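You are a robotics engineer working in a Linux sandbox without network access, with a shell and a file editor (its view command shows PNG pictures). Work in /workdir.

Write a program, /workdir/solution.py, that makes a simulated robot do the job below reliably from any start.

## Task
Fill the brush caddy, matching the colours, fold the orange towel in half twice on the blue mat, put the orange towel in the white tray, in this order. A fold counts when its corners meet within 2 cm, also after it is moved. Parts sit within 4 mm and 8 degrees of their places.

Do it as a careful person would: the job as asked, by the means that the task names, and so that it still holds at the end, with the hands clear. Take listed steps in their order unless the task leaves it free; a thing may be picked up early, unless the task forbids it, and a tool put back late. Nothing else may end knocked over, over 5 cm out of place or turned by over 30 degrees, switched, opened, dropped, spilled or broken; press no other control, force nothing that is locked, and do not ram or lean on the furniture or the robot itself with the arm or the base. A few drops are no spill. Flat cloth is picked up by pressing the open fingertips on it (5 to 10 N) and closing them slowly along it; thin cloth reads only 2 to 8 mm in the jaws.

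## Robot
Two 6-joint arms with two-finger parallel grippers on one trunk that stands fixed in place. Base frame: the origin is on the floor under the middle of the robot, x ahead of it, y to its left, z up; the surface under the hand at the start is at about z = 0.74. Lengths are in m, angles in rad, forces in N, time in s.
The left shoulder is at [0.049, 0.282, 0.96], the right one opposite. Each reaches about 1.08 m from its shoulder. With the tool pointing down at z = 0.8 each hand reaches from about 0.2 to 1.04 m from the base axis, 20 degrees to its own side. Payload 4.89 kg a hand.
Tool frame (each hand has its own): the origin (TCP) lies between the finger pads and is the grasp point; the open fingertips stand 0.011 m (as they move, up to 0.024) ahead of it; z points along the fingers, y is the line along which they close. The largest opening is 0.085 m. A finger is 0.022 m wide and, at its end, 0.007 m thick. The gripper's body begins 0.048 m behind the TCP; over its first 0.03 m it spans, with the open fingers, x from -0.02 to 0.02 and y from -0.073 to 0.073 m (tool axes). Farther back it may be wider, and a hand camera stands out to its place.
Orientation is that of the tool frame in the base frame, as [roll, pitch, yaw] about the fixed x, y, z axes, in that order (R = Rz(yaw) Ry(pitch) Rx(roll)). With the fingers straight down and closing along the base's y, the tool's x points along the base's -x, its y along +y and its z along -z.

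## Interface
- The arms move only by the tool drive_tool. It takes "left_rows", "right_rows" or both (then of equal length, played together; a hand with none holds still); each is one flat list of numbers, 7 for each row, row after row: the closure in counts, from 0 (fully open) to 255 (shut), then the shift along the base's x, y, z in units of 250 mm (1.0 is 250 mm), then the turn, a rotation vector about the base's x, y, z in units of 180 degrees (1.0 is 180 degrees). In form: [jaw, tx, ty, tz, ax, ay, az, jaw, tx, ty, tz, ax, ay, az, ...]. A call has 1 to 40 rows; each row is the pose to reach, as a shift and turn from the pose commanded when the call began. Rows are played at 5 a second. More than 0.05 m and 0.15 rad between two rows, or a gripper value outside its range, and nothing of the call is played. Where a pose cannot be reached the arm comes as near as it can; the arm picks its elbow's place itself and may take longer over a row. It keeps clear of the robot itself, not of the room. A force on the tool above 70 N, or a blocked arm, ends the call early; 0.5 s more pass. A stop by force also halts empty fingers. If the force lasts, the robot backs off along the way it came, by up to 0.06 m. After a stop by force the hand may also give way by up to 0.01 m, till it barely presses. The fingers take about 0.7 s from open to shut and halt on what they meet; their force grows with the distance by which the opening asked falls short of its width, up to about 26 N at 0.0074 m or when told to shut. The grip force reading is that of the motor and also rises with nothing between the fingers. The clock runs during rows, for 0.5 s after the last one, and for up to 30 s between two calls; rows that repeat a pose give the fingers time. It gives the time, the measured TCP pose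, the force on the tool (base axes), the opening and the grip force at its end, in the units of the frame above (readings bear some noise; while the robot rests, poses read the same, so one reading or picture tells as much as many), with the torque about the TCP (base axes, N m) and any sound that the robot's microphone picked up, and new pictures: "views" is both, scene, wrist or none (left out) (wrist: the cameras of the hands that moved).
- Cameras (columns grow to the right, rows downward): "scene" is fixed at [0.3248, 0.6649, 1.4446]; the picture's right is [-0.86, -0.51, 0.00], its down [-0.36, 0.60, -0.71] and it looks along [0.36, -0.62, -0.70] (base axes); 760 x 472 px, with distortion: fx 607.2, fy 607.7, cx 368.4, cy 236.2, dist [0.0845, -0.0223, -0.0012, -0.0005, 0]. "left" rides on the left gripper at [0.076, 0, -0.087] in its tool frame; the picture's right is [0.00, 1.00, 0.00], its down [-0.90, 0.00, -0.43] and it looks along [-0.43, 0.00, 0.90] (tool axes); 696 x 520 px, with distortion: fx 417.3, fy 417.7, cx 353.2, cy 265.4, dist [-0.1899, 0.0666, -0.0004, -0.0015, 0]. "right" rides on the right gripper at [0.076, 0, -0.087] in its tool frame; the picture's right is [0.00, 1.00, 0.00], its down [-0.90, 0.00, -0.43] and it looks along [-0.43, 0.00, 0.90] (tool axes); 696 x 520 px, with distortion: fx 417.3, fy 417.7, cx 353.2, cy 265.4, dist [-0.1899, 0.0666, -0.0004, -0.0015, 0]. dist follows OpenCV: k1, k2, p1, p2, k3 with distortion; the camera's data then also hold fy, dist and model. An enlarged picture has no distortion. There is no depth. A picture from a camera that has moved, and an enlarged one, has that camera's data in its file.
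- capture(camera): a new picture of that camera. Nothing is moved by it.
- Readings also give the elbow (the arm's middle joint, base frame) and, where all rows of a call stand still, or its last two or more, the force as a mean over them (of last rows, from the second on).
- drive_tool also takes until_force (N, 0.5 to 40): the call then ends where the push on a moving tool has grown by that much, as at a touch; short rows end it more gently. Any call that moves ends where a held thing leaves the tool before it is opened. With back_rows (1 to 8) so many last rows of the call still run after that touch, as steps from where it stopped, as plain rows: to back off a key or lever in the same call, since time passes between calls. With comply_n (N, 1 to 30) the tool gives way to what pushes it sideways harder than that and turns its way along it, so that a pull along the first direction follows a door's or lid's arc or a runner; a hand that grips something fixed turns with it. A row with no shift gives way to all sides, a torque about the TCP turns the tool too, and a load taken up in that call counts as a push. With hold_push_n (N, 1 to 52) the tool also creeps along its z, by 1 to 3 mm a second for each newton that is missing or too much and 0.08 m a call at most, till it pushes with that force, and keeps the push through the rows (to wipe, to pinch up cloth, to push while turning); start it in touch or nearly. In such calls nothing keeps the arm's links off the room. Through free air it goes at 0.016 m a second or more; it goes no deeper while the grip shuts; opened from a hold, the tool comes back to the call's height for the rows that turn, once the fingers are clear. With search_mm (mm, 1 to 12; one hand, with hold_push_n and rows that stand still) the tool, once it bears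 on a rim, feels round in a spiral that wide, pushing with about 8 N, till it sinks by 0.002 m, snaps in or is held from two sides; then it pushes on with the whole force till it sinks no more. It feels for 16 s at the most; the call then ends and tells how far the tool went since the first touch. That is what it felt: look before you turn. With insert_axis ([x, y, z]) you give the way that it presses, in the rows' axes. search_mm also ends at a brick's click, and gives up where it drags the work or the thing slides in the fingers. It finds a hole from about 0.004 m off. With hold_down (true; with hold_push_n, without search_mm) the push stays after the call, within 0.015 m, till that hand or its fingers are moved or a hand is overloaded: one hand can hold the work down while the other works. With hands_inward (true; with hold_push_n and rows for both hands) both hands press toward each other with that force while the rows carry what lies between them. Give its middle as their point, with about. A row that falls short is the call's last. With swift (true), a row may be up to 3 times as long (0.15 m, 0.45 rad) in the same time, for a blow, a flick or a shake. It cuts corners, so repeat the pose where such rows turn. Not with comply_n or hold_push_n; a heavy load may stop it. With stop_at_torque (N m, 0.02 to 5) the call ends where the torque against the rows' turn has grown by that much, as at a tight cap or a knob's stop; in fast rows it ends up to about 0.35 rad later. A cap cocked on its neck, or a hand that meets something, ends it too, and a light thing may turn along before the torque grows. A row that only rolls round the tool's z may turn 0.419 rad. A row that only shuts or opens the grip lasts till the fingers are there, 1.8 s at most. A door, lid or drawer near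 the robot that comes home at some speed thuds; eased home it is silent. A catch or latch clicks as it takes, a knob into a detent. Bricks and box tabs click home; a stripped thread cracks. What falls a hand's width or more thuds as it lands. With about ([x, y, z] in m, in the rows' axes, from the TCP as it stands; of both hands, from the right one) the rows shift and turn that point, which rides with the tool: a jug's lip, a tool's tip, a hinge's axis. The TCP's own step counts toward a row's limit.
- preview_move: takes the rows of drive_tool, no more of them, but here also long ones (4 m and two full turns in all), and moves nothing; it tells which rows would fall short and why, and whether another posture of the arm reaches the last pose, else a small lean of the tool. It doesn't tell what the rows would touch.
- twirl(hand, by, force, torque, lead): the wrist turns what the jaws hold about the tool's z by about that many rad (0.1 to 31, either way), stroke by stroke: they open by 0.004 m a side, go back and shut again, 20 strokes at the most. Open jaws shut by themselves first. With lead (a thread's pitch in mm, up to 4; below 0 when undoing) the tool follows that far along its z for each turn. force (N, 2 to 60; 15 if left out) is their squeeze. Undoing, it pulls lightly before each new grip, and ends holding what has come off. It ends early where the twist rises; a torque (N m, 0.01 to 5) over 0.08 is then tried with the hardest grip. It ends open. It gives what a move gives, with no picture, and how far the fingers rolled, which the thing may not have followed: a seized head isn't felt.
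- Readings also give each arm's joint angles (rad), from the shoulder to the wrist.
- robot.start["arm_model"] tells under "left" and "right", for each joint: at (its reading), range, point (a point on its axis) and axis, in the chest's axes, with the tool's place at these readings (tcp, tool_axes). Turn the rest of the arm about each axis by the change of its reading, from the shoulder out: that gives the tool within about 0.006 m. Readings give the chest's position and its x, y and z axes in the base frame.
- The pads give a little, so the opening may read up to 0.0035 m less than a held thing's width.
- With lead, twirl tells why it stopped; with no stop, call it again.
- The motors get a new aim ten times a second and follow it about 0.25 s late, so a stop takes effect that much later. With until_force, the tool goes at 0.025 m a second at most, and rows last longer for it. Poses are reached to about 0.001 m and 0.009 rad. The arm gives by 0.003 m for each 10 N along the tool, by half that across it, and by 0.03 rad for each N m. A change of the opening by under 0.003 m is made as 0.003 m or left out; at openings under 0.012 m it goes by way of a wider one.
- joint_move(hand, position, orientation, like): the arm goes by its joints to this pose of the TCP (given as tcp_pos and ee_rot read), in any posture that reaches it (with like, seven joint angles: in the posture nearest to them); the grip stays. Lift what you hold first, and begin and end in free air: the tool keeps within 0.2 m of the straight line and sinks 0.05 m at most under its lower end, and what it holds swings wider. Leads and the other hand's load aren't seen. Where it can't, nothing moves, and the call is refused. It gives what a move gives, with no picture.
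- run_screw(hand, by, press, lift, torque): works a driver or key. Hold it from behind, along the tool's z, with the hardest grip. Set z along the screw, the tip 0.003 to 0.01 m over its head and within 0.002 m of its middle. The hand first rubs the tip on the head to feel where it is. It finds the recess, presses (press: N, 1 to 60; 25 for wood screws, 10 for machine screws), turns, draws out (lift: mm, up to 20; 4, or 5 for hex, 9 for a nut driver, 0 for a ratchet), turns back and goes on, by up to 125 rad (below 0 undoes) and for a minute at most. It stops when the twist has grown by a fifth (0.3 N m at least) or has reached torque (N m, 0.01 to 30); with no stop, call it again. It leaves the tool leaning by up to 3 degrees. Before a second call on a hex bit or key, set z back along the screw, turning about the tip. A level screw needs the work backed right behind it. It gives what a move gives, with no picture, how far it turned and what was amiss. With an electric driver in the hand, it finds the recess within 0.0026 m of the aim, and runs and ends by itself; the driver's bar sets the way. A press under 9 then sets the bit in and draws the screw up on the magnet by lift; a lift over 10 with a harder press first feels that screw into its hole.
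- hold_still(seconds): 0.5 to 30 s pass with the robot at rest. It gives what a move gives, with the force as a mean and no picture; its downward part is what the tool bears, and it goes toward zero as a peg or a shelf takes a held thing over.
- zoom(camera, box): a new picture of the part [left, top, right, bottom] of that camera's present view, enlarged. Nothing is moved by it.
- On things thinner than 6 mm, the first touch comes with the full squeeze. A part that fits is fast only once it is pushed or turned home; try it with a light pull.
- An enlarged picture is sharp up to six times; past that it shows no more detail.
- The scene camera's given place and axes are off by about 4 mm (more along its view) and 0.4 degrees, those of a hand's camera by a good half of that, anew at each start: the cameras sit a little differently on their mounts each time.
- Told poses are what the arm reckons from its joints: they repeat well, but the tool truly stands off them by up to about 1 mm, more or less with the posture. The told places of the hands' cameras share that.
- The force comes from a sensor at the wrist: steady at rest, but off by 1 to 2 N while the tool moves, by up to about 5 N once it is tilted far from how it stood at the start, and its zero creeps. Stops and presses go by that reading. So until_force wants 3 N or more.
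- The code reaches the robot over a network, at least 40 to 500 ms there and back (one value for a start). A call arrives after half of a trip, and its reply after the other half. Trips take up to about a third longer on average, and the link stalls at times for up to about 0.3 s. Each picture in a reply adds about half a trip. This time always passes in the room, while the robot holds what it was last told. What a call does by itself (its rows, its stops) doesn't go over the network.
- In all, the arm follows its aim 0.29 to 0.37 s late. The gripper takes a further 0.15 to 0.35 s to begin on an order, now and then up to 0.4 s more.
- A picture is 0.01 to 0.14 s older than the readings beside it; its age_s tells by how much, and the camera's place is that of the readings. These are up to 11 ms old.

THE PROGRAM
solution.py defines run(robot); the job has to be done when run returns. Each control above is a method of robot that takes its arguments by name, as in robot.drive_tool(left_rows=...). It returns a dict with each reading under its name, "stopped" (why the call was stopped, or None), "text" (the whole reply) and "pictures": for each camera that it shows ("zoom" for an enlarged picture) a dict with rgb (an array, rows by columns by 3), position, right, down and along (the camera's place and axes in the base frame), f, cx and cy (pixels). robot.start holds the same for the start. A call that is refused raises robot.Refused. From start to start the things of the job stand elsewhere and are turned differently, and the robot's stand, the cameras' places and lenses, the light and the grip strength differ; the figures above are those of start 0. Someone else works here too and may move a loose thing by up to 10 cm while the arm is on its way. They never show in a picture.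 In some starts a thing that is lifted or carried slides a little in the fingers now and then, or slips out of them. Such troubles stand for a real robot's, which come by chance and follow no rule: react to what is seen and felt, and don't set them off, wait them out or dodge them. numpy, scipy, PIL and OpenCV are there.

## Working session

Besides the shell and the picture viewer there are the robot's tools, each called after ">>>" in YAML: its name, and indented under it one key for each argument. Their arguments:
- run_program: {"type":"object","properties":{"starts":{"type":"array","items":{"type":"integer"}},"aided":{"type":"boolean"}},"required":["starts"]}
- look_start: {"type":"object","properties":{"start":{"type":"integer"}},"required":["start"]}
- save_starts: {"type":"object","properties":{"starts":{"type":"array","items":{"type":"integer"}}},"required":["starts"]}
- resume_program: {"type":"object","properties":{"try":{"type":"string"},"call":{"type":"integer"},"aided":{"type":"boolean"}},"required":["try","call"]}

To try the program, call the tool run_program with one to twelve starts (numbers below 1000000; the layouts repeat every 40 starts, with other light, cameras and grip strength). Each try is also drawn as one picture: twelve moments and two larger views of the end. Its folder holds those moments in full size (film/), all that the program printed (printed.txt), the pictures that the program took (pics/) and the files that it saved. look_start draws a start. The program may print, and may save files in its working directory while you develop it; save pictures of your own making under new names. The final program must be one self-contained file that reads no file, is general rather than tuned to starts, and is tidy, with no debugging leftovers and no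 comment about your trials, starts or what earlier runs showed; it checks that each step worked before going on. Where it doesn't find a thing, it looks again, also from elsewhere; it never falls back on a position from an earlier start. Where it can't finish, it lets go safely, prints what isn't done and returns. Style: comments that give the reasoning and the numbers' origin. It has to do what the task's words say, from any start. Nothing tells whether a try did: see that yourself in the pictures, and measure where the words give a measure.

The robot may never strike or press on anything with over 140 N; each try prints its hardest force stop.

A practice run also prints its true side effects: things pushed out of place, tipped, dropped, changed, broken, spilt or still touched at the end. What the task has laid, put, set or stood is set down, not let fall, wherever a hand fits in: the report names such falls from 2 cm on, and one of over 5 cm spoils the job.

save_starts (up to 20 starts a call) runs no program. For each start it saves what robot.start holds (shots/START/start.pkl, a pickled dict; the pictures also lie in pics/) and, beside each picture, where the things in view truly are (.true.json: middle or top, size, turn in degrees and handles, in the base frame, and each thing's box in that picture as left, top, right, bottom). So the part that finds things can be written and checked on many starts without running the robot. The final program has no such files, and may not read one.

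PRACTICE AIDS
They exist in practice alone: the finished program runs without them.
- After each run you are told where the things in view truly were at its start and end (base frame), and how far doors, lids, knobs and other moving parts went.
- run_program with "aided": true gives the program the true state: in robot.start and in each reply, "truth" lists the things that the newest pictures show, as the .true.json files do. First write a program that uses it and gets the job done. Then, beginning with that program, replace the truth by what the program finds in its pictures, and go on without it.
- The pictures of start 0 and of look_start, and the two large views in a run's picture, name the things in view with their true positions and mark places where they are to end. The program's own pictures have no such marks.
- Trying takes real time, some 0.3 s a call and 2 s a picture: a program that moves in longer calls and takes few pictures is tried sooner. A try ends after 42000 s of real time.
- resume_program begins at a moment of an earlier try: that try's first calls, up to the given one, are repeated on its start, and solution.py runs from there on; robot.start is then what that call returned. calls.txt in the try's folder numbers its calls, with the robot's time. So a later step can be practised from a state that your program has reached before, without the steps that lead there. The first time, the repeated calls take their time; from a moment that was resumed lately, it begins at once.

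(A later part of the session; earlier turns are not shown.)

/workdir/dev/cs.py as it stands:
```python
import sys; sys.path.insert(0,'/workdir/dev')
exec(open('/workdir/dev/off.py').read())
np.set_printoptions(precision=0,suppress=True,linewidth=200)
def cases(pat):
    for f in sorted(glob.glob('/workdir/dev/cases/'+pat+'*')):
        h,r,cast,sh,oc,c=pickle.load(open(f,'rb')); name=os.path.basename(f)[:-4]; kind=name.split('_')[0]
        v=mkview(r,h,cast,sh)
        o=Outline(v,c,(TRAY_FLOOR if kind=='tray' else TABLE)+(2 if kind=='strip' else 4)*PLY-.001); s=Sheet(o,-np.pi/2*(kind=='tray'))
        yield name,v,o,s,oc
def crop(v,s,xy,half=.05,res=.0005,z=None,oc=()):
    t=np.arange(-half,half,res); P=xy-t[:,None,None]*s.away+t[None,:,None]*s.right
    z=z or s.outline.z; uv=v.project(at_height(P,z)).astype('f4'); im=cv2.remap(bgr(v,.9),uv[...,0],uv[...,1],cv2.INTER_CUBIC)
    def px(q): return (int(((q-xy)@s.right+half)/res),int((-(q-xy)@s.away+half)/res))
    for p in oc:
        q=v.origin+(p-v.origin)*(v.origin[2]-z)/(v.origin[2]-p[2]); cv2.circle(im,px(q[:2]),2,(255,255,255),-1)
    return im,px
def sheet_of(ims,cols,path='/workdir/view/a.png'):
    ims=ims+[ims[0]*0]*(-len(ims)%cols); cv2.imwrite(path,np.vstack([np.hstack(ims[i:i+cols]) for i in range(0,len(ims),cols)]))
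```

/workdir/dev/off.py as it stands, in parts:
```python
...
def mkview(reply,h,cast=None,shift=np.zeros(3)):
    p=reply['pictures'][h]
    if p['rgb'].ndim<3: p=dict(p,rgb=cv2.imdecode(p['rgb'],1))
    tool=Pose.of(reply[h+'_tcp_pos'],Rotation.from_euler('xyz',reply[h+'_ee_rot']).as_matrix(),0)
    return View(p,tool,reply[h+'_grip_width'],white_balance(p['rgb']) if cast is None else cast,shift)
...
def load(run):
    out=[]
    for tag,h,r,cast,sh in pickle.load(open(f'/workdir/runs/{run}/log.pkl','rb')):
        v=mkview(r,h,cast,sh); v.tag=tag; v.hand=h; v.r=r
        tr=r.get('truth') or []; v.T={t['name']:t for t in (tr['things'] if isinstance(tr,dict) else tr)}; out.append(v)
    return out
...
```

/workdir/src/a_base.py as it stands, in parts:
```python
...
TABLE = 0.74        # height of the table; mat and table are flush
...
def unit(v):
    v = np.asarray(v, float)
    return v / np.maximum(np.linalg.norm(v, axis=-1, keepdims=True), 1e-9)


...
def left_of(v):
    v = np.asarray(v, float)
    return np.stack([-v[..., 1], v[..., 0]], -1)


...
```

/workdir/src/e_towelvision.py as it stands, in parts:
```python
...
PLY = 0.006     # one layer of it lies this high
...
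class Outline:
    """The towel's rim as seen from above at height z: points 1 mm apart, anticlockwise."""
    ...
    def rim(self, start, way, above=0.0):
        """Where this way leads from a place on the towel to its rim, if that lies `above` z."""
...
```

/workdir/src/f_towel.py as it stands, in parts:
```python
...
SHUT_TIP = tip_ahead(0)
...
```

>>> run_program:
  starts: [180,181,182,184,185,191,198,199]
  aided: true

```text
start 180: the program ran to its end; ended at 449 s after 178 calls; force stops 0; side effects: none; picture: runs/078_start180/film.png
truly, at the start (base frame, m): brush caddy middle [0.874, 0.219, 0.758], turned 52.0 degrees; red dauber brush middle [0.707, 0.107, 0.784], turned -123.0 degrees; green dauber brush middle [0.565, 0.353, 0.784], turned 138.0 degrees; yellow dauber brush middle [0.628, 0.115, 0.784], turned 22.0 degrees; black dauber brush middle [0.591, 0.286, 0.784], turned -5.0 degrees; teal bottle middle [0.644, 0.199, 0.79], turned -16.0 degrees; purple bottle middle [0.715, 0.194, 0.79], turned 24.0 degrees; orange towel middle [0.753, -0.167, 0.76], its own corners [[0.72, -0.059, 0.743], [0.671, -0.166, 0.743], [0.691, -0.285, 0.745], [0.774, -0.085, 0.771]], 29% lying open; blue mat top [0.745, -0.13, 0.74], turned 90.0 degrees; tray top [0.705, -0.48, 0.744], turned -90.0 degrees; white tray middle [0.705, -0.48, 0.755], turned -90.0 degrees
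truly, at the end (base frame, m): brush caddy middle [0.873, 0.219, 0.758], turned 52.0 degrees; green dauber brush middle [0.894, 0.201, 0.792], turned -171.0 degrees; yellow dauber brush middle [0.93, 0.245, 0.792], turned 96.0 degrees; purple bottle middle [0.886, 0.28, 0.798], turned 52.0 degrees; orange towel middle [0.705, -0.479, 0.756], its own corners [[0.645, -0.4, 0.77], [0.627, -0.405, 0.765], [0.629, -0.406, 0.752], [0.634, -0.405, 0.747]], 26% lying open; blue mat top [0.745, -0.13, 0.74], turned 90.0 degrees; tray top [0.705, -0.48, 0.744], turned -90.0 degrees; white tray middle [0.705, -0.48, 0.755], turned -90.0 degrees
stopped in row 5 (left hand): the held thing left the tool; the commanded pose is now the measured one; looking again
t261 open 0.29 162x225 0.76 | spread 1 2  t318 open 0.99 316x317 0.96 | t356 f1 (1,-8)(2,4) | t400 f2 | mat true 4,16 4,13 2,17 max 17 est 0,17 1,17 1,8 max 17 | t444 f2 | TRAY true 5,18 6,16 5,11 max 19 est 0,15 4,11 4,2 max 15 | Done: the caddy is filled and the folded towel lies in the tray.

start 181: the program ran to its end; ended at 740 s after 303 calls; force stops 0; side effects: none; picture: runs/078_start181/film.png
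truly, at the start (base frame, m): brush caddy middle [0.779, 0.148, 0.758], turned 103.0 degrees; red dauber brush middle [0.706, 0.307, 0.784], turned -38.0 degrees; green dauber brush middle [0.575, 0.182, 0.784], turned 166.0 degrees; yellow dauber brush middle [0.718, 0.404, 0.784], turned -123.0 degrees; black dauber brush middle [0.581, 0.421, 0.784], turned 110.0 degrees; teal bottle middle [0.837, 0.325, 0.79], turned -163.0 degrees; purple bottle middle [0.652, 0.151, 0.79], turned 22.0 degrees; orange towel middle [0.832, -0.15, 0.76], its own corners [[0.763, -0.07, 0.743], [0.765, -0.19, 0.743], [0.846, -0.282, 0.743], [0.805, -0.067, 0.774]], 28% lying open; blue mat top [0.795, -0.08, 0.74], turned 90.0 degrees; tray top [0.755, -0.43, 0.744], turned -90.0 degrees; white tray middle [0.755, -0.43, 0.755], turned -90.0 degrees
truly, at the end (base frame, m): brush caddy middle [0.778, 0.147, 0.758], turned 103.0 degrees; red dauber brush middle [0.819, 0.099, 0.792], turned -51.0 degrees; green dauber brush middle [0.805, 0.153, 0.792], turned 136.0 degrees; yellow dauber brush middle [0.793, 0.209, 0.792], turned -171.0 degrees; black dauber brush middle [0.751, 0.141, 0.792], turned 120.0 degrees; teal bottle middle [0.763, 0.087, 0.798], turned 173.0 degrees; purple bottle middle [0.738, 0.196, 0.798], turned 17.0 degrees; orange towel middle [0.759, -0.429, 0.756], its own corners [[0.693, -0.354, 0.769], [0.68, -0.355, 0.765], [0.685, -0.351, 0.751], [0.694, -0.353, 0.747]], 26% lying open; blue mat top [0.795, -0.08, 0.74], turned 90.0 degrees; tray top [0.755, -0.43, 0.744], turned -90.0 degrees; white tray middle [0.755, -0.43, 0.755], turned -90.0 degrees
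t220 open 0.28 152x224 0.78 | shove [-0.03  0.03] t238 open 0.3 170x230 0.74 | spread 1 2  t294 open 0.98 315x318 0.96 | t332 f1 (-3,-14)(3,-2) | shove [-0.01 -0.02] t347 f1 (-3,-14)(3,-1) | t394 f2 | mat true 0,13 0,5 -2,2 max 13 est 0,15 -1,4 -1,-5 max 20 | the corners lie 0.020 m apart; opening the towel again
t404 open 0.27 161x173 0.95 | shove [-0.03  0.03] t421 open 0.27 162x172 0.94 | hang 1 peel3+ t458 open 0.47 432x138 0.75 | shove [-0.08 -0.05] t475 open 0.46 423x139 0.76 | spread X 2 far t536 open 0.63 290x317 0.68 | spread 1 2  t595 open 0.97 312x324 0.94 | t633 f1 (-5,-10)(-1,-1) | shove [-0.02 -0.02] t648 f1 (-6,-10)(-1,-1) | t695 f2 | mat true -1,13 -4,9 -2,8 max 13 est 0,15 -2,9 -2,0 max 15 | t736 f2 | TRAY true 1,13 -3,8 -1,-1 max 14 est 0,12 -3,5 -3,-4 max 16 | Done: the caddy is filled and the folded towel lies in the tray.

start 182: the program ran to its end; ended at 364 s after 166 calls; force stops 0; side effects: none; picture: runs/078_start182/film.png
truly, at the start (base frame, m): brush caddy middle [0.839, 0.147, 0.758], turned 55.0 degrees; red dauber brush middle [0.586, 0.222, 0.784], turned -59.0 degrees; green dauber brush middle [0.6, 0.275, 0.784], turned -179.0 degrees; yellow dauber brush middle [0.777, 0.288, 0.784], turned -39.0 degrees; black dauber brush middle [0.52, 0.282, 0.784], turned 22.0 degrees; teal bottle middle [0.717, 0.325, 0.79], turned 38.0 degrees; purple bottle middle [0.652, 0.43, 0.79], turned -142.0 degrees; orange towel middle [0.659, -0.094, 0.759], its own corners [[0.612, 0.005, 0.743], [0.579, -0.113, 0.743], [0.637, -0.237, 0.743], [0.663, -0.001, 0.761]], 29% lying open; blue mat top [0.695, -0.08, 0.74], turned 90.0 degrees; tray top [0.655, -0.43, 0.744], turned -90.0 degrees; white tray middle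 [0.655, -0.43, 0.755], turned -90.0 degrees
truly, at the end (base frame, m): brush caddy middle [0.839, 0.147, 0.758], turned 55.0 degrees; red dauber brush middle [0.83, 0.085, 0.792], turned 1.0 degrees; green dauber brush middle [0.863, 0.131, 0.792], turned -132.0 degrees; yellow dauber brush middle [0.895, 0.177, 0.792], turned 2.0 degrees; black dauber brush middle [0.815, 0.163, 0.792], turned 9.0 degrees; teal bottle middle [0.785, 0.117, 0.798], turned 58.0 degrees; purple bottle middle [0.848, 0.209, 0.798], turned -136.0 degrees; orange towel middle [0.655, -0.43, 0.756], its own corners [[0.594, -0.353, 0.772], [0.58, -0.352, 0.755], [0.586, -0.349, 0.751], [0.592, -0.352, 0.747]], 27% lying open; blue mat top [0.695, -0.08, 0.74], turned 90.0 degrees; tray top [0.655, -0.43, 0.744], turned -90.0 degrees; white tray middle [0.655, -0.43, 0.755], turned -90.0 degrees
t202 open 0.29 158x238 0.74 | spread 1 2  t252 open 1.0 318x318 0.96 | t286 f1 (-2,-12)(-3,2) | t326 f2 | mat true -1,14 -4,10 -1,12 max 14 est 0,16 -1,12 -1,3 max 16 | t361 f2 | TRAY true 0,14 -3,8 -1,2 max 14 est 0,12 -3,7 -3,-2 max 15 | Done: the caddy is filled and the folded towel lies in the tray.

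start 184: the program ran to its end; ended at 592 s after 249 calls; force stops 0; side effects: none; picture: runs/078_start184/film.png
truly, at the start (base frame, m): brush caddy middle [0.658, 0.176, 0.758], turned -158.0 degrees; red dauber brush middle [0.283, 0.305, 0.784], turned 27.0 degrees; green dauber brush middle [0.508, 0.326, 0.784], turned -70.0 degrees; yellow dauber brush middle [0.446, 0.383, 0.784], turned -158.0 degrees; black dauber brush middle [0.469, 0.191, 0.784], turned 98.0 degrees; teal bottle middle [0.341, 0.176, 0.79], turned 31.0 degrees; purple bottle middle [0.407, 0.192, 0.79], turned 118.0 degrees; orange towel middle [0.537, -0.148, 0.759], its own corners [[0.467, -0.062, 0.743], [0.464, -0.181, 0.743], [0.552, -0.294, 0.743], [0.519, -0.065, 0.776]], 31% lying open; blue mat top [0.495, -0.08, 0.74], turned 90.0 degrees; tray top [0.455, -0.43, 0.744], turned -90.0 degrees; white tray middle [0.455, -0.43, 0.755], turned -90.0 degrees
truly, at the end (base frame, m): brush caddy middle [0.658, 0.176, 0.758], turned -158.0 degrees; red dauber brush middle [0.7, 0.223, 0.792], turned 45.0 degrees; green dauber brush middle [0.648, 0.202, 0.792], turned -62.0 degrees; yellow dauber brush middle [0.595, 0.181, 0.792], turned -154.0 degrees; black dauber brush middle [0.668, 0.15, 0.792], turned 63.0 degrees; teal bottle middle [0.721, 0.171, 0.798], turned 28.0 degrees; purple bottle middle [0.616, 0.129, 0.798], turned 130.0 degrees; orange towel middle [0.453, -0.43, 0.758], its own corners [[0.375, -0.353, 0.748], [0.376, -0.362, 0.747], [0.386, -0.374, 0.747], [0.384, -0.35, 0.762]], 26% lying open; blue mat top [0.495, -0.08, 0.74], turned 90.0 degrees; tray top [0.455, -0.43, 0.744], turned -90.0 degrees; white tray middle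 [0.455, -0.43, 0.755], turned -90.0 degrees
t216 open 0.31 157x243 0.77 | shove [-0.01  0.04] t232 open 0.32 173x246 0.72 | spread 1 2  t288 open 1.0 318x315 0.97 | t324 f1 (-3,-19)(2,-4) | t370 f2 | mat true 1,11 -2,4 -4,0 max 12 est 0,13 -2,1 -2,-8 max 20 | the corners lie 0.020 m apart; opening the towel again
t379 open 0.26 161x172 0.95 | hang 1 peel3+ t412 open 0.41 176x391 0.58 | spread 0 1  t467 open 0.96 317x318 0.94 | t504 f1 (-8,-17)(-6,-2) | t549 f2 | mat true -4,9 1,6 8,3 max 14 est 0,8 3,4 3,-7 max 16 | t587 f2 | TRAY true 3,9 12,7 24,-3 max 24 est 0,8 5,7 5,-4 max 13 | Done: the caddy is filled and the folded towel lies in the tray.

start 185: the program ran to its end; ended at 488 s after 187 calls; force stops 0; side effects: none; picture: runs/078_start185/film.png
truly, at the start (base frame, m): brush caddy middle [0.654, 0.191, 0.758], turned -91.0 degrees; red dauber brush middle [0.467, 0.21, 0.784], turned 21.0 degrees; green dauber brush middle [0.501, 0.351, 0.784], turned -109.0 degrees; yellow dauber brush middle [0.548, 0.271, 0.784], turned 163.0 degrees; black dauber brush middle [0.392, 0.152, 0.784], turned -94.0 degrees; teal bottle middle [0.472, 0.153, 0.79], turned -170.0 degrees; purple bottle middle [0.458, 0.418, 0.79], turned -54.0 degrees; orange towel middle [0.565, -0.071, 0.759], its own corners [[0.498, 0.011, 0.743], [0.495, -0.107, 0.743], [0.579, -0.218, 0.743], [0.539, 0.02, 0.769]], 29% lying open; blue mat top [0.595, -0.08, 0.74], turned 90.0 degrees; tray top [0.555, -0.43, 0.744], turned -90.0 degrees; white tray middle [0.555, -0.43, 0.755], turned -90.0 degrees
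truly, at the end (base frame, m): brush caddy middle [0.652, 0.191, 0.758], turned -90.0 degrees; red dauber brush middle [0.624, 0.248, 0.792], turned 60.0 degrees; green dauber brush middle [0.623, 0.191, 0.792], turned -168.0 degrees; yellow dauber brush middle [0.623, 0.136, 0.792], turned 107.0 degrees; black dauber brush middle [0.68, 0.19, 0.792], turned -58.0 degrees; teal bottle middle [0.68, 0.248, 0.798], turned -179.0 degrees; purple bottle middle [0.68, 0.134, 0.798], turned -101.0 degrees; orange towel middle [0.559, -0.424, 0.756], its own corners [[0.481, -0.356, 0.77], [0.472, -0.357, 0.763], [0.477, -0.359, 0.75], [0.486, -0.358, 0.747]], 27% lying open; blue mat top [0.595, -0.08, 0.74], turned 90.0 degrees; tray top [0.555, -0.43, 0.744], turned -90.0 degrees; white tray middle [0.555, -0.43, 0.755], turned -90.0 degrees
stopped in row 5 (left hand): the held thing left the tool; the commanded pose is now the measured one; looking again
stopped in row 6 (left hand): the held thing left the tool; the commanded pose is now the measured one; looking again
t296 open 0.29 157x237 0.75 | spread 1 2  t355 open 0.99 319x313 0.97 | t394 f1 (-2,-16)(4,-3) | t442 f2 | mat true 0,10 0,6 -4,3 max 10 est 0,11 -3,2 -3,-7 max 18 | t483 f2 | TRAY true 0,9 3,4 2,-5 max 14 est 0,8 2,4 2,-8 max 16 | Done: the caddy is filled and the folded towel lies in the tray.

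start 191: the program ran to its end; ended at 406 s after 170 calls; force stops 0; side effects: none; picture: runs/078_start191/film.png
truly, at the start (base frame, m): brush caddy middle [0.827, 0.124, 0.758], turned -104.0 degrees; red dauber brush middle [0.545, 0.16, 0.784], turned 64.0 degrees; green dauber brush middle [0.589, 0.049, 0.784], turned 177.0 degrees; yellow dauber brush middle [0.643, 0.144, 0.784], turned -129.0 degrees; black dauber brush middle [0.72, 0.152, 0.784], turned -167.0 degrees; teal bottle middle [0.67, 0.086, 0.79], turned 95.0 degrees; purple bottle middle [0.79, 0.293, 0.79], turned -129.0 degrees; orange towel middle [0.78, -0.261, 0.76], its own corners [[0.71, -0.174, 0.743], [0.705, -0.292, 0.743], [0.803, -0.405, 0.743], [0.752, -0.188, 0.783]], 29% lying open; blue mat top [0.745, -0.18, 0.74], turned 90.0 degrees; tray top [0.705, -0.53, 0.744], turned -90.0 degrees; white tray middle [0.705, -0.53, 0.755], turned -90.0 degrees
truly, at the end (base frame, m): brush caddy middle [0.827, 0.124, 0.758], turned -104.0 degrees; red dauber brush middle [0.813, 0.185, 0.792], turned 75.0 degrees; green dauber brush middle [0.8, 0.13, 0.792], turned 127.0 degrees; yellow dauber brush middle [0.787, 0.076, 0.792], turned -175.0 degrees; black dauber brush middle [0.855, 0.118, 0.792], turned -166.0 degrees; teal bottle middle [0.867, 0.174, 0.798], turned 67.0 degrees; purple bottle middle [0.841, 0.063, 0.798], turned -178.0 degrees; orange towel middle [0.701, -0.53, 0.756], its own corners [[0.633, -0.447, 0.759], [0.633, -0.448, 0.753], [0.643, -0.458, 0.747], [0.642, -0.445, 0.765]], 27% lying open; blue mat top [0.745, -0.18, 0.74], turned 90.0 degrees; tray top [0.705, -0.53, 0.744], turned -90.0 degrees; white tray middle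 [0.705, -0.53, 0.755], turned -90.0 degrees
t212 open 0.29 154x245 0.74 | shove [-0.06  0.05] t228 open 0.33 179x247 0.71 | spread 0 1  t284 open 1.0 314x318 0.98 | t321 f1 (1,-18)(0,2) | t364 f2 | mat true 2,8 1,5 1,6 max 8 est 0,6 2,5 2,-9 max 15 | t402 f2 | TRAY true 3,9 4,8 13,-3 max 15 est 0,5 7,3 7,-12 max 18 | Done: the caddy is filled and the folded towel lies in the tray.

start 198: the program ran to its end; ended at 520 s after 203 calls; force stops 0; side effects: none; picture: runs/078_start198/film.png
truly, at the start (base frame, m): brush caddy middle [0.893, 0.123, 0.758], turned -23.0 degrees; red dauber brush middle [0.89, 0.334, 0.784], turned -108.0 degrees; green dauber brush middle [0.786, 0.319, 0.784], turned 120.0 degrees; yellow dauber brush middle [0.709, 0.168, 0.784], turned -170.0 degrees; black dauber brush middle [0.632, 0.277, 0.784], turned 101.0 degrees; teal bottle middle [0.704, 0.418, 0.79], turned -168.0 degrees; purple bottle middle [0.632, 0.188, 0.79], turned 67.0 degrees; orange towel middle [0.842, -0.17, 0.759], its own corners [[0.775, -0.082, 0.743], [0.769, -0.203, 0.743], [0.857, -0.317, 0.743], [0.821, -0.081, 0.77]], 30% lying open; blue mat top [0.795, -0.13, 0.74], turned 90.0 degrees; tray top [0.755, -0.48, 0.744], turned -90.0 degrees; white tray middle [0.755, -0.48, 0.755], turned -90.0 degrees
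truly, at the end (base frame, m): brush caddy middle [0.891, 0.127, 0.758], turned -28.0 degrees; red dauber brush middle [0.828, 0.128, 0.792], turned -127.0 degrees; green dauber brush middle [0.878, 0.102, 0.792], turned 102.0 degrees; yellow dauber brush middle [0.928, 0.075, 0.792], turned -176.0 degrees; black dauber brush middle [0.905, 0.152, 0.792], turned -162.0 degrees; teal bottle middle [0.854, 0.178, 0.798], turned -153.0 degrees; purple bottle middle [0.953, 0.125, 0.798], turned 105.0 degrees; orange towel middle [0.752, -0.485, 0.757], its own corners [[0.698, -0.402, 0.77], [0.687, -0.401, 0.76], [0.679, -0.405, 0.751], [0.688, -0.408, 0.748]], 27% lying open; blue mat top [0.795, -0.13, 0.74], turned 90.0 degrees; tray top [0.755, -0.48, 0.744], turned -90.0 degrees; white tray middle [0.755, -0.48, 0.755], turned -90.0 degrees
the caddy has moved while the black brush was put in; looking again
t254 open 0.3 156x243 0.74 | shove [-0.05  0.04] t271 open 0.32 172x248 0.71 | spread 1 2  t326 open 0.97 314x320 0.94 | shove [-0.05 -0.02] t346 open 0.85 302x326 0.85 | spread 1 2  t398 open 1.0 316x316 0.98 | t435 f1 (1,-15)(0,1) | t476 f2 | mat true -5,14 -3,20 -3,21 max 21 est 0,18 1,18 1,9 max 18 | t515 f2 | TRAY true 0,11 5,19 7,9 max 19 est 0,15 5,17 5,8 max 17 | Done: the caddy is filled and the folded towel lies in the tray.

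start 199: the program ran to its end; ended at 636 s after 250 calls; force stops 0; side effects: none; picture: runs/078_start199/film.png
truly, at the start (base frame, m): brush caddy middle [0.698, 0.349, 0.758], turned -102.0 degrees; red dauber brush middle [0.752, 0.157, 0.784], turned -114.0 degrees; green dauber brush middle [0.586, 0.423, 0.784], turned 20.0 degrees; yellow dauber brush middle [0.521, 0.172, 0.784], turned -1.0 degrees; black dauber brush middle [0.891, 0.156, 0.784], turned -12.0 degrees; teal bottle middle [0.488, 0.222, 0.79], turned -80.0 degrees; purple bottle middle [0.586, 0.197, 0.79], turned 145.0 degrees; orange towel middle [0.726, -0.098, 0.759], its own corners [[0.626, -0.046, 0.743], [0.67, -0.156, 0.743], [0.799, -0.223, 0.743], [0.674, -0.029, 0.773]], 30% lying open; blue mat top [0.695, -0.08, 0.74], turned 90.0 degrees; tray top [0.655, -0.43, 0.744], turned -90.0 degrees; white tray middle [0.655, -0.43, 0.755], turned -90.0 degrees
truly, at the end (base frame, m): brush caddy middle [0.698, 0.349, 0.758], turned -102.0 degrees; red dauber brush middle [0.682, 0.41, 0.792], turned -94.0 degrees; green dauber brush middle [0.67, 0.356, 0.792], turned 70.0 degrees; yellow dauber brush middle [0.658, 0.3, 0.792], turned 67.0 degrees; black dauber brush middle [0.725, 0.343, 0.792], turned 39.0 degrees; teal bottle middle [0.736, 0.399, 0.798], turned -58.0 degrees; purple bottle middle [0.713, 0.289, 0.798], turned 157.0 degrees; orange towel middle [0.653, -0.429, 0.756], its own corners [[0.59, -0.351, 0.769], [0.579, -0.349, 0.755], [0.579, -0.353, 0.75], [0.59, -0.355, 0.747]], 27% lying open; blue mat top [0.695, -0.08, 0.74], turned 90.0 degrees; tray top [0.655, -0.43, 0.744], turned -90.0 degrees; white tray middle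 [0.655, -0.43, 0.755], turned -90.0 degrees
the black brush is not where it was seen before; looking again
the fingers met something on the way down to the black brush; looking again
the black brush is not where it was seen before; looking again
the black brush is not where it was seen before; looking again
the black brush is not where it was seen before; looking again
the black brush is not where it was seen before; looking again
the black brush is not where it was seen before; looking again
t371 open 0.3 156x243 0.75 | spread 1 2  t425 open 1.0 316x318 0.97 | t460 f1 (-9,-14)(0,1) | a corner of the towel is tucked under; opening the towel again
t462 open 0.51 162x327 0.95 | spread X 3  peel1+ peel1+ t516 open 1.0 317x317 0.98 | t552 f1 (-2,-15)(1,1) | t594 f2 | mat true -1,14 0,11 0,12 max 14 est 0,15 1,13 1,4 max 15 | t632 f2 | TRAY true -1,11 3,11 4,0 max 13 est 0,11 4,10 4,1 max 11 | Done: the caddy is filled and the folded towel lies in the tray.
```

```bash
cd /workdir && cat > dev/s53.py <<'E'
# crease loop from aided logs
exec(open('/workdir/dev/cs.py').read())
for pat in sys.argv[1:]:
 for run in sorted(glob.glob('runs/'+pat+'*')):
  L=pickle.load(open(run+'/log.pkl','rb')); line=''
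  for i,(tag,h,r,cast,sh) in enumerate(L):
    if not(('fold_across' in tag and h=='left') or line): continue
    T={t['name']:t for t in (r['truth']['things'] if isinstance(r['truth'],dict) else r['truth'])}; oc=np.array(T['orange towel']['own_corners'])
    v=mkview(r,h,cast,sh)
    if not line:
        rot=Rotation.from_euler('xyz',r['right_ee_rot']).as_matrix(); away=unit(-rot[:2,0]); right=-left_of(away)
        o=np.argsort(oc[:,2]); c3,c2=o[:2]; c0=(c2+2)%4; c1=(c3+2)%4; ref=oc[c3,:2].copy(); line=run[-3:]
        ol=Outline(v,ref-.1*right,TABLE+.011); line+=' end %.0f c2 %.0f:'%(1e3*(ol.rim(ref+.025*away-.1*right,right)-ref)@right,1e3*(oc[c2,:2]-ref)@right)
    ol=Outline(v,ref-.1*right,TABLE+.011); cr=[-1e3*(ol.rim(ref+a*away-.1*right,-right,PLY)-ref)@right for a in (.025,.13)]
    if h=='left':
        rot=Rotation.from_euler('xyz',r['right_ee_rot']).as_matrix(); tip=r['right_tcp_pos']+rot[:,2]*SHUT_TIP
        line+=' [tip %.0f cr %.0f/%.0f]'%(1e3*(tip[:2]-ref)@right,*cr)
    else:
        print(line,'-> cr %.0f/%.0f'%tuple(cr),1e3*(oc[[c0,c1,c2,c3],:2]-ref)@right); line=''
E
python3 dev/s53.py 078 069; cat src/d_caddy.py
```

```text
180 end -1 c2 -4: [tip -93 cr 177/162] [tip -69 cr 166/162] [tip -54 cr 159/158] -> cr 161/160 [-17.  -1.  -4.   0.]
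181 end 5 c2 2: [tip -84 cr 173/169] [tip -60 cr 162/159] [tip -43 cr 157/153] [tip -37 cr 154/151] -> cr 151/149 [-2. 11.  3. -0.]
181 end 2 c2 0: [tip -86 cr 174/171] [tip -61 cr 161/159] [tip -52 cr 159/156] [tip -48 cr 157/154] -> cr 155/153 [-9.  4.  0. -1.]
182 end -0 c2 -2: [tip -88 cr 175/161] [tip -63 cr 163/160] [tip -53 cr 160/157] [tip -50 cr 158/156] -> cr 155/153 [-11.   3.  -1.   1.]
184 end 7 c2 4: [tip -83 cr 171/167] [tip -59 cr 159/156] [tip -43 cr 155/151] [tip -35 cr 152/148] -> cr 151/148 [ 1. 12.  5.  1.]
184 end 2 c2 1: [tip -86 cr 173/170] [tip -61 cr 164/157] [tip -40 cr 156/152] [tip -36 cr 154/147] -> cr 154/148 [-4.  5.  2.  0.]
185 end 6 c2 2: [tip -83 cr 171/166] [tip -59 cr 158/155] [tip -46 cr 156/151] [tip -41 cr 154/149] -> cr 152/148 [-3.  7.  3.  0.]
191 end 1 c2 -1: [tip -91 cr 173/173] [tip -67 cr 169/164] [tip -40 cr 156/153] -> cr 155/153 [-6.  2. -1.  0.]
198 end 4 c2 -1: [tip -87 cr 169/155] [tip -62 cr 156/153] -> cr 154/151 [-21.  -7.  -1.   0.]
199 end 0 c2 -1: [tip -88 cr 177/171] [tip -64 cr 165/161] [tip -51 cr 161/157] [tip -47 cr 159/156] -> cr 157/154 [-12.   2.  -1.   0.]
125 end 3 c2 2: [tip -84 cr 173/166] [tip -58 cr 161/157] [tip -50 cr 158/154] -> cr 155/152 [-16.  -6.   2.   1.]
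125 end 7 c2 8: [tip -81 cr 170/168] [tip -57 cr 159/156] [tip -41 cr 152/151] -> cr 150/149 [-2.  8. 10.  0.]
125 end 4 c2 4: [tip -85 cr 173/168] [tip -60 cr 167/161] [tip -39 cr 157/154] -> cr 153/151 [-6.  2.  4.  0.]
125 end 3 c2 4: [tip -86 cr 172/171] [tip -61 cr 163/160] [tip -48 cr 155/153] -> cr 153/152 [-7. -6.  5.  0.]
127 end 7 c2 3: [tip -84 cr 172/167] [tip -60 cr 158/155] [tip -49 cr 155/151] [tip -44 cr 154/151] -> cr 154/151 [-5.  3.  3.  0.]
127 end 9 c2 5: [tip -84 cr 169/166] [tip -58 cr 157/154] [tip -47 cr 155/151] [tip -40 cr 153/150] [tip -36 cr 150/146] -> cr 151/148 [-1. 11.  6.  0.]
127 end 8 c2 6: [tip -83 cr 170/167] [tip -58 cr 160/154] [tip -43 cr 154/151] [tip -41 cr 153/150] -> cr 154/151 [-4.  3.  6. -0.]
142 end 4 c2 2: [tip -86 cr 174/171] [tip -61 cr 159/156] [tip -54 cr 157/154] -> cr 156/153 [-11.  -3.   3.   0.]
142 end -16 c2 -17: [tip -86 cr 171/165] [tip -68 cr 169/159] [tip -55 cr 159/155] -> cr 141/133 [ 8. 10. -4. 15.]
158 end 6 c2 3: [tip -85 cr 173/168] [tip -60 cr 162/159] [tip -44 cr 156/151] -> cr 153/150 [-8.  2.  3. -1.]
158 end 2 c2 1: [tip -87 cr 172/161] [tip -63 cr 162/158] [tip -54 cr 158/155] -> cr 155/154 [-17.  -7.   2.   0.]
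158 end 4 c2 2: [tip -85 cr 174/168] [tip -62 cr 162/157] [tip -51 cr 158/154] -> cr 155/152 [-16.  -4.   2.   0.]
171 end 5 c2 3: [tip -85 cr 173/168] [tip -60 cr 160/157] [tip -49 cr 156/153] -> cr 155/152 [-10.   1.   3.   0.]
171 end 5 c2 3: [tip -88 cr 172/165] [tip -64 cr 164/159] [tip -45 cr 157/154] [tip -41 cr 157/150] [tip -37 cr 154/146] -> cr 154/145 [3. 9. 3. 0.]
171 end 5 c2 -2: [tip -87 cr 174/170] [tip -62 cr 163/159] [tip -45 cr 157/154] [tip -41 cr 156/152] [tip -38 cr 155/151] -> cr 154/149 [-6.  6.  4.  0.]
171 end 5 c2 4: [tip -83 cr 172/169] [tip -59 cr 158/157] [tip -52 cr 156/153] -> cr 155/153 [-11.  -2.   4.   1.]
171 end 6 c2 3: [tip -87 cr 172/167] [tip -62 cr 161/158] [tip -45 cr 155/152] -> cr 154/152 [-8.  2.  4.  1.]
178 end 4 c2 -0: [tip -87 cr 168/157] [tip -63 cr 159/156] [tip -54 cr 156/154] -> cr 156/153 [-13.   0.   1.   0.]
178 end 6 c2 2: [tip -83 cr 169/167] [tip -59 cr 157/155] [tip -53 cr 155/153] -> cr 154/153 [-14.  -2.   3.   0.]
178 end -2 c2 2: [tip -90 cr 170/163] [tip -67 cr 158/155] -> cr 159/155 [-22. -14.   2.   0.]
178 end 1 c2 -2: [tip -90 cr 160/157] -> cr 142/151 [-90.  12.  20.  21.]
178 end 6 c2 3: [tip -86 cr 173/171] [tip -61 cr 164/159] [tip -42 cr 157/155] [tip -33 cr 153/145] -> cr 152/147 [ 0. 12.  5.  0.]
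# ---------------------------------------------------------------- filling the caddy

HOLE_FLOOR = TABLE + 0.008      # felt with a part
HOLE_DEPTH = CADDY_TOP - HOLE_FLOOR
PAD = 0.012     # the middle of the pads' hold lies this far ahead of the TCP
# A foot carried this high clears a seated bottle, also after sliding 25 mm in the fingers.
CARRY = HOLE_FLOOR + 0.1 + 0.027
NEAR = CADDY_TOP + 0.04     # from here down a foot goes by feel
# A lying part is gripped with the tool pitched by this much toward its foot. A quarter turn
# later it stands, with the tool pitched about as much the other way.
LYING_PITCH = -0.85


class CaddyJob:
    """The left hand puts each part into the hole of its colour."""

    hand = "left"

    def __init__(self, rig, mat):
        self.rig, self.mat = rig, mat
        self.caddy = None
        self.loose = {}     # part -> foot and axis, for those on the table
        self.seated = set()
        self.tried = set()
        self.surveys = 0

    def run(self):
        for _ in range(12):
            try:
                self.survey()
                # Standing parts first, as they may be in the way of a fallen one; and the low
                # brushes before the bottles, so that the hand seldom works beside a bottle.
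                for part in sorted(self.loose, key=lambda part: (
                        self.loose[part][1][2] < 0.5, part in self.tried, PARTS.index(part))):
                    self.put_in(part)
            except Failed as trouble:
                print(f"{trouble}; looking again")
                self.let_go()
            if len(self.seated) == len(PARTS):
                return
        raise Failed("not in the caddy: "
                     + ", ".join(part.name for part in PARTS if part not in self.seated))

    # ------------------------------------------------------------ looking

    def above(self, xy, z, yaw=0.0, lean=(0.0, 0.0)):
        return self.rig.reaching(self.hand, at_height(xy, z), yaw, lean)

    def survey(self):
        """Find the caddy and the parts, left of the mat, from three places high up."""
        # Each new survey stands a little elsewhere, to see what was hidden from the last.
        middle = self.mat + [0, 0.33] + 0.06 * heading(2.4 * self.surveys) * min(self.surveys, 1)
        self.surveys += 1
        stands = [((-0.15, -0.2), 0.5, -0.1), ((-0.15, 0.22), -0.5, -0.1), ((0.04, 0), 0, -0.25)]
        views = [self.rig.look(self.hand, self.above(middle + off, 1.1, yaw, back * heading(yaw)),
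                               opening=OPEN) for off, yaw, back in stands]
        self.inspect_caddy(max((find_caddy(view, middle, 0.33) for view in views),
                               key=lambda found: found[1])[0])
        self.loose = {}
        for part in self.tried - self.seated:       # it may have slipped into its hole
            if self.shows_in_hole(views, part):
                self.seated.add(part)
        # The area searched begins at the table's near edge, just before the mat's.
        area = self.mat + [0.1, 0.3], 0.345
        # Black comes last: shadows and bristles are dark too, so all that is known is left out.
        for part in sorted(set(PARTS) - self.seated, key=lambda part: part.colour == "black"):
            if part.colour == "black":
                self.hide_known(views, block=True)
            found = [find_part(views, part, Grid(*area, 0.004), self.caddy)]
            if part in self.tried or (found[0][2] < 0.5 and self.surveys > 1):
                found.append(find_part(views, part, Grid(*area, 0.007), self.caddy, LEVEL_AXES))
            foot, axis, score = max(found, key=lambda trial: trial[2])
            if score > 0.25:
                self.loose[part] = foot, axis

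    def inspect_caddy(self, rough):
        """Fit the caddy from close by and, the first time, read the colours of its rings."""
        colours = self.caddy and self.caddy.colours
        for yaw in (0.0, -0.8, 0.8):
            view = self.rig.look(self.hand, self.above(rough.xy, CARRY + 0.06, yaw))
            caddy, fit = fit_caddy(view, Caddy(rough.xy, rough.yaw, colours))
            if fit < 0.35:
                caddy, _ = find_caddy(view, rough.xy, 0.12)
                caddy, fit = fit_caddy(view, Caddy(caddy.xy, caddy.yaw, colours))
            caddy.colours = colours or read_ring_colours(view, caddy)
            if fit >= 0.35 and caddy.colours:
                self.caddy = caddy
                return
        raise Failed("the caddy and its coloured rings were not seen")

    def seat(self, part):
        return at_height(self.caddy.hole(part.colour), HOLE_FLOOR)

    def shows_in_hole(self, views, part):
        # In the caddy the black handle mirrors the wood, so only its darkness tells. The limits
        # lie halfway between the scores of an empty hole and of a filled one.
        colour, least = ("dark", 0.4) if part.colour == "black" else (part.colour, 0.25)
        maps = [view.colour(colour) * view.free for view in views]
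        return joint_score(views, maps, part, self.seat(part), lowest=HOLE_DEPTH) > least

    def known(self, but=None):
        """Each part whose place is known, with its foot and axis."""
        places = {**self.loose, **{part: (self.seat(part), UP) for part in self.seated}}
        return [(part, *place) for part, place in places.items() if part is not but]

    def hide_known(self, views, but=None, block=False):
        for view in views:
            if block:
                view.hide(self.caddy.hull(CADDY_TOP))
            for part, foot, axis in self.known(but):
                view.hide(part.hull(foot, axis), 1)

    def locate(self, part, yaw):
        """Find a loose part exactly, from two sides, ending over it at about this yaw."""
        foot, axis = self.loose[part]
        middle = foot + part.body / 2 * axis
        aside = -1.2 if yaw > bearing(self.rig.outward(self.hand, middle)) else 1.2
        views = [self.rig.look(self.hand, self.above(middle, CARRY + 0.025, turn),
                               opening=self.wide(part)) for turn in (yaw + aside, yaw)]
        grid = Grid(middle, 0.04, 0.0025)
        foot, axis, score = max((find_part(views, part, grid, self.caddy, axes)
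                                 for axes in ([UP], LEVEL_AXES)), key=lambda trial: trial[2])
        if axis[2]:
            foot = fit_standing(views, part, foot)
        else:
            foot, axis = fit_lying(views, part, foot, axis)
        # Someone may have moved it between the two pictures, so the last must show it by itself.
        last, shown = part_score(views[-1], views[-1].colour(part.colour), part, foot, axis)
        if score < 0.3 or (shown > 0.5 and last < 0.15):
            raise Failed(f"the {part.name} is not where it was seen before")
        self.loose[part] = foot, axis
        return foot, axis

    def follow_caddy(self, view):
        """Fit the caddy anew, as it may have been moved. Gives how far it was off."""
        caddy, fit = fit_caddy(view, self.caddy)
        if fit < 0.35:
            caddy, _ = find_caddy(view, self.caddy.xy, 0.12)
            caddy, fit = fit_caddy(view, Caddy(caddy.xy, caddy.yaw, self.caddy.colours))
        if fit < 0.35:
            raise Failed("the caddy is not where it was")
        off = distance(caddy.place(HOLES[:, :2]), self.caddy.place(HOLES[:, :2])).max()
        self.caddy = caddy
        return off

    # ------------------------------------------------------------ planning

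    @staticmethod
    def wide(part):
        return 2 * part.radius + 0.02

    @staticmethod
    def holding(point, yaw, pitch):
        """The pads' hold at this point. The jaws' line is level, so a part that is taken upright
        is upright again wherever the tool has the same pitch about that line."""
        return Pose(point, yaw, pitch * heading(yaw), PAD)

    def lifted(self, pose, z):
        """The same hold at height z, leaning more if the reach needs it."""
        return self.rig.reaching(self.hand, at_height(pose.point(PAD), z), pose.yaw, pose.lean, PAD)

    def room(self, pose, points, part):
        """The least gap between the hand, coming straight down to this pose, and other things."""
        points = pose.pos + points @ pose.rot.T
        gaps = [0.02, *self.caddy.gap(points[points[:, 2] < CADDY_TOP + 0.002, :2])]
        for thing, foot, axis in self.known(but=part):
            if axis[2]:
                discs = [(foot, thing.radius, foot[2] + thing.body + 0.003),
                         (foot, TOP_RADIUS, foot[2] + thing.height)]
            else:
                discs = [(foot + along * axis, thing.radius, foot[2] + thing.radius)
                         for along in np.linspace(0.005, thing.height - 0.005, 5)]
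            for centre, radius, top in discs:
                gaps.extend(distance(points[points[:, 2] < top + 0.002], centre) - radius - 0.001)
        return min(gaps)

    def within_reach(self, pose):
        """Can the hand be here and 7 cm higher, with its wrist well inside its range?"""
        outward = bearing(self.rig.outward(self.hand, pose.pos))
        return (self.rig.spare_reach(self.hand, pose.shifted(0.07 * UP)) > 0.008
                and self.rig.spare_fold(self.hand, pose) > 0
                and abs(pose.yaw - outward) < 2.2)

    def best_hold(self, part, foot, pitch):
        """Of the holds on an upright part, the one with most room; and that room."""
        outward = bearing(self.rig.outward(self.hand, foot))
        points = hand_points(self.wide(part))
        trials = [(-1.0, -1.0, None)]
        for turn in np.arange(-1.6, 1.61, 0.1):
            pose = self.holding(foot + part.grip * UP, outward + turn, pitch)
            if self.within_reach(pose):
                room = self.room(pose, points, part)
                trials.append((room - 0.003 * abs(turn), room, pose))
        _, room, pose = max(trials, key=lambda trial: trial[0])
        return pose, room

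    def plan(self, part):
        """How to hold a standing part: with the least pitch that reaches both it and its hole."""
        trials = []
        for pitch in sorted(0.05 * np.arange(-4, 11), key=abs):
            pose, room = self.best_hold(part, self.loose[part][0], pitch)
            room = min(room, self.best_hold(part, self.seat(part), pitch)[1], 0.004)
            trials.append((room - 0.004 * abs(pitch), pose, pitch))
            if room == 0.004:
                break
        room, pose, pitch = max(trials, key=lambda trial: trial[0])
        if room < -0.008:
            raise Failed(f"the hand can't get at the {part.name} or its hole")
        return pose, pitch

    def righting(self, part, middle, yaw):
        """The two holds that stand up a part lying here toward `yaw`; None if there is no room."""
        taken = self.holding(at_height(middle, TABLE + part.radius + 0.004), yaw, LYING_PITCH)
        stood = self.holding(at_height(middle, TABLE + part.body / 2), yaw, LYING_PITCH + np.pi / 2)
        points = hand_points(self.wide(part))
        if all(self.within_reach(pose) and self.room(pose, points, part) > 0.012
               for pose in (taken, stood)):
            return taken, stood
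        return None

    def free_spots(self, part, near):
        """Places on the table left of the mat that are well clear of all things, nearest first."""
        xy = Grid(self.mat + [0, 0.38], 0.18, 0.03).xy.reshape(-1, 2)
        clear = (self.caddy.gap(xy) > 0.07) & (distance(xy, self.rig.axis[self.hand]) < 0.75)
        for _, foot, _ in self.known(but=part):
            clear &= distance(xy, foot) > 0.09
        return sorted(xy[clear], key=lambda spot: distance(spot, near))

    # ------------------------------------------------------------ moving

    def put_in(self, part):
        self.tried.add(part)
        foot, axis = self.loose[part]
        yaw = self.plan(part)[0].yaw if axis[2] else bearing(self.rig.outward(self.hand, foot))
        if not self.locate(part, yaw)[1][2]:
            self.stand_up(part)
            if not self.locate(part, self.plan(part)[0].yaw)[1][2]:
                raise Failed(f"the {part.name} fell over again")
        hold, pitch = self.plan(part)
        self.take(part, hold)
        try:
            self.insert(part, pitch)
        except Failed:
            if self.holds(part):
                self.put_aside(part, pitch)
            raise
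        # It was felt to go down where the hole was seen; so it is in, if the caddy has stayed put.
        view = self.rig.look(self.hand, self.above(self.seat(part), CARRY + 0.04,
                                                   self.rig.pose(self.hand).yaw))
        view.hide(part.hull(self.seat(part)))
        self.hide_known([view])
        if self.follow_caddy(view) > 0.008:
            raise Failed(f"the caddy has moved while the {part.name} was put in")
        self.seated.add(part)

    def holds(self, part):
        # The pads give by up to 3.5 mm, and a brush's collar is 2.5 mm wider than its handle.
        opening = self.rig.opening(self.hand)
        return not self.rig.asked[self.hand] and 0.018 < opening < 2 * part.radius + 0.006

    def check_held(self, part):
        if not self.holds(part):
            raise Failed(f"the {part.name} is not between the jaws")

    def take(self, part, hold, lift=CARRY):
        """Come down on the part by feel, grip it and lift its foot to `lift`."""
        rig, hand = self.rig, self.hand
        over = self.lifted(hold, CARRY + 0.01)
        rig.go(hand, over, hold.shifted(0.06 * UP), opening=self.wide(part), rest=1)
        if rig.go(hand, hold, speed=0.025, until_force=6):
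            raise Failed(f"the fingers met something on the way down to the {part.name}")
        rig.go(hand, opening=0.0, rest=1)
        self.check_held(part)
        del self.loose[part]
        rig.go(hand, hold.shifted(0.06 * UP), self.lifted(hold, lift + part.grip), speed=0.15)
        self.check_held(part)

    def lower(self, hold, above=0.035, speed=0.02):
        """Bring the hold down by feel till the part stands on something. Gives how far above
        `hold` that was; a part that has slid in the fingers stands early."""
        rig, hand = self.rig, self.hand
        rig.go(hand, hold.shifted(above * UP), speed=0.15, rest=1)
        rig.go(hand, hold.shifted(-0.006 * UP), speed=speed, until_force=5)
        return rig.pose(hand).pos[2] - hold.pos[2]

    def insert(self, part, pitch):
        rig, hand = self.rig, self.hand
        # Look from the carrying height, then from just over the hole, till the caddy stays put.
        height = CARRY
        for _ in range(6):
            hold, _ = self.best_hold(part, self.seat(part), pitch)
            if hold is None:
                raise Failed(f"the hole for the {part.name} is out of reach")
            view = rig.look(hand, self.lifted(hold, height + part.grip))
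            self.check_held(part)
            held = view.tool.point(PAD)
            view.hide(np.concatenate([part.hull(held - (part.grip + slid) * UP)
                                      for slid in (0, 0.02)]), 3)
            self.hide_known([view])
            if self.follow_caddy(view) > 0.008:
                rig.go(hand, self.lifted(view.tool, CARRY + part.grip))
                height = CARRY
            elif height == CARRY:
                height = NEAR
            else:
                break
        else:
            raise Failed("the caddy keeps moving")
        hold = self.holding(self.seat(part) + part.grip * UP, hold.yaw, pitch)
        short = self.lower(hold, NEAR - HOLE_FLOOR - 0.005, speed=0.015)
        self.check_held(part)
        if short > HOLE_DEPTH - 0.006:      # on the rim: the hole has little over 1 mm of play
            rig.go(hand, least=2, hold_push_n=9, search_mm=5, insert_axis=[0, 0, -1])
            short = rig.pose(hand).pos[2] - hold.pos[2]
        if short > HOLE_DEPTH - 0.003:
            raise Failed(f"the {part.name} doesn't go into its hole")
        self.let_go()

    def put_aside(self, part, pitch):
        """Stand the held part on a free spot of the table."""
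        here = self.rig.pose(self.hand)
        self.rig.go(self.hand, self.lifted(here, CARRY + part.grip), speed=0.15)
        for spot in self.free_spots(part, here.pos):
            hold, room = self.best_hold(part, at_height(spot, TABLE), pitch)
            if room > 0.01:
                self.rig.go(self.hand, self.lifted(hold, CARRY + part.grip))
                self.lower(hold, above=0.06)
                return

    def stand_up(self, part):
        """Stand a fallen part on its foot, after laying it elsewhere if it has no room here."""
        rig, hand = self.rig, self.hand
        for _ in range(3):
            foot, axis = self.loose[part]
            middle = foot + part.body / 2 * axis
            outward = bearing(rig.outward(hand, middle))
            holds = self.righting(part, middle, wrap(bearing(axis), outward))
            if holds:
                break
            self.lay_elsewhere(part, middle, wrap(bearing(axis), outward), outward)
            if self.locate(part, rig.pose(hand).yaw)[1][2]:
                return
        else:
            raise Failed(f"there is no room to stand the {part.name} up")
        taken, stood = holds
        self.take(part, taken, lift=TABLE + 0.03)
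        rig.go(hand, stood.shifted(0.05 * UP), turn=0.5)
        self.check_held(part)
        self.lower(stood, above=0.025, speed=0.012)
        self.loose[part] = at_height(middle, TABLE), UP
        self.let_go()

    def lay_elsewhere(self, part, middle, toward, outward):
        """Take a lying part from above and lay it crosswise on a free spot."""
        rig, hand = self.rig, self.hand
        yaw = outward + wrap(2 * (toward - outward)) / 2     # either end may be ahead
        points = hand_points(self.wide(part))
        # With the fingertips 3 mm over the table the pads reach below the part's middle.
        middle = at_height(middle, TABLE + 0.016)
        holds = [self.holding(middle + along * at_height(heading(toward), 0), yaw, pitch)
                 for pitch in (0, 0.2, -0.2, 0.4, -0.4) for along in (0, 0.015, -0.015, 0.028)]
        hold = max(holds, key=lambda pose: min(self.room(pose, points, part), 0.005)
                   - (not self.within_reach(pose)))
        for spot, side in itertools.product(self.free_spots(part, middle), (1, -1)):
            ahead = bearing(rig.outward(hand, spot))
            to_yaw = yaw + wrap(ahead + side * np.pi / 2 - toward)
            if abs(to_yaw - ahead) < 1.7 and self.righting(part, spot, ahead + side * np.pi / 2):
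                break
        else:
            raise Failed(f"there is no free spot for the {part.name}")
        self.take(part, hold)
        laid = self.holding(at_height(spot, hold.point(PAD)[2]), to_yaw, hold.lean @ heading(yaw))
        rig.go(hand, self.lifted(laid, CARRY + part.grip))
        self.check_held(part)
        self.lower(laid, above=0.025, speed=0.012)
        axis = at_height(heading(ahead + side * np.pi / 2), 0)
        self.loose[part] = at_height(spot, TABLE + part.radius) - part.body / 2 * axis, axis
        self.let_go()

    def let_go(self):
        """Open by a little and rise straight up, clear of all parts."""
        rig, hand = self.rig, self.hand
        if not rig.asked[hand]:
            rig.go(hand, opening=rig.opening(hand) + 0.016, rest=1)
        pose = rig.pose(hand)
        if pose.point(PAD)[2] < CARRY:
            rig.go(hand, pose.shifted(0.04 * UP), self.lifted(pose, CARRY + 0.02), speed=0.15)
```

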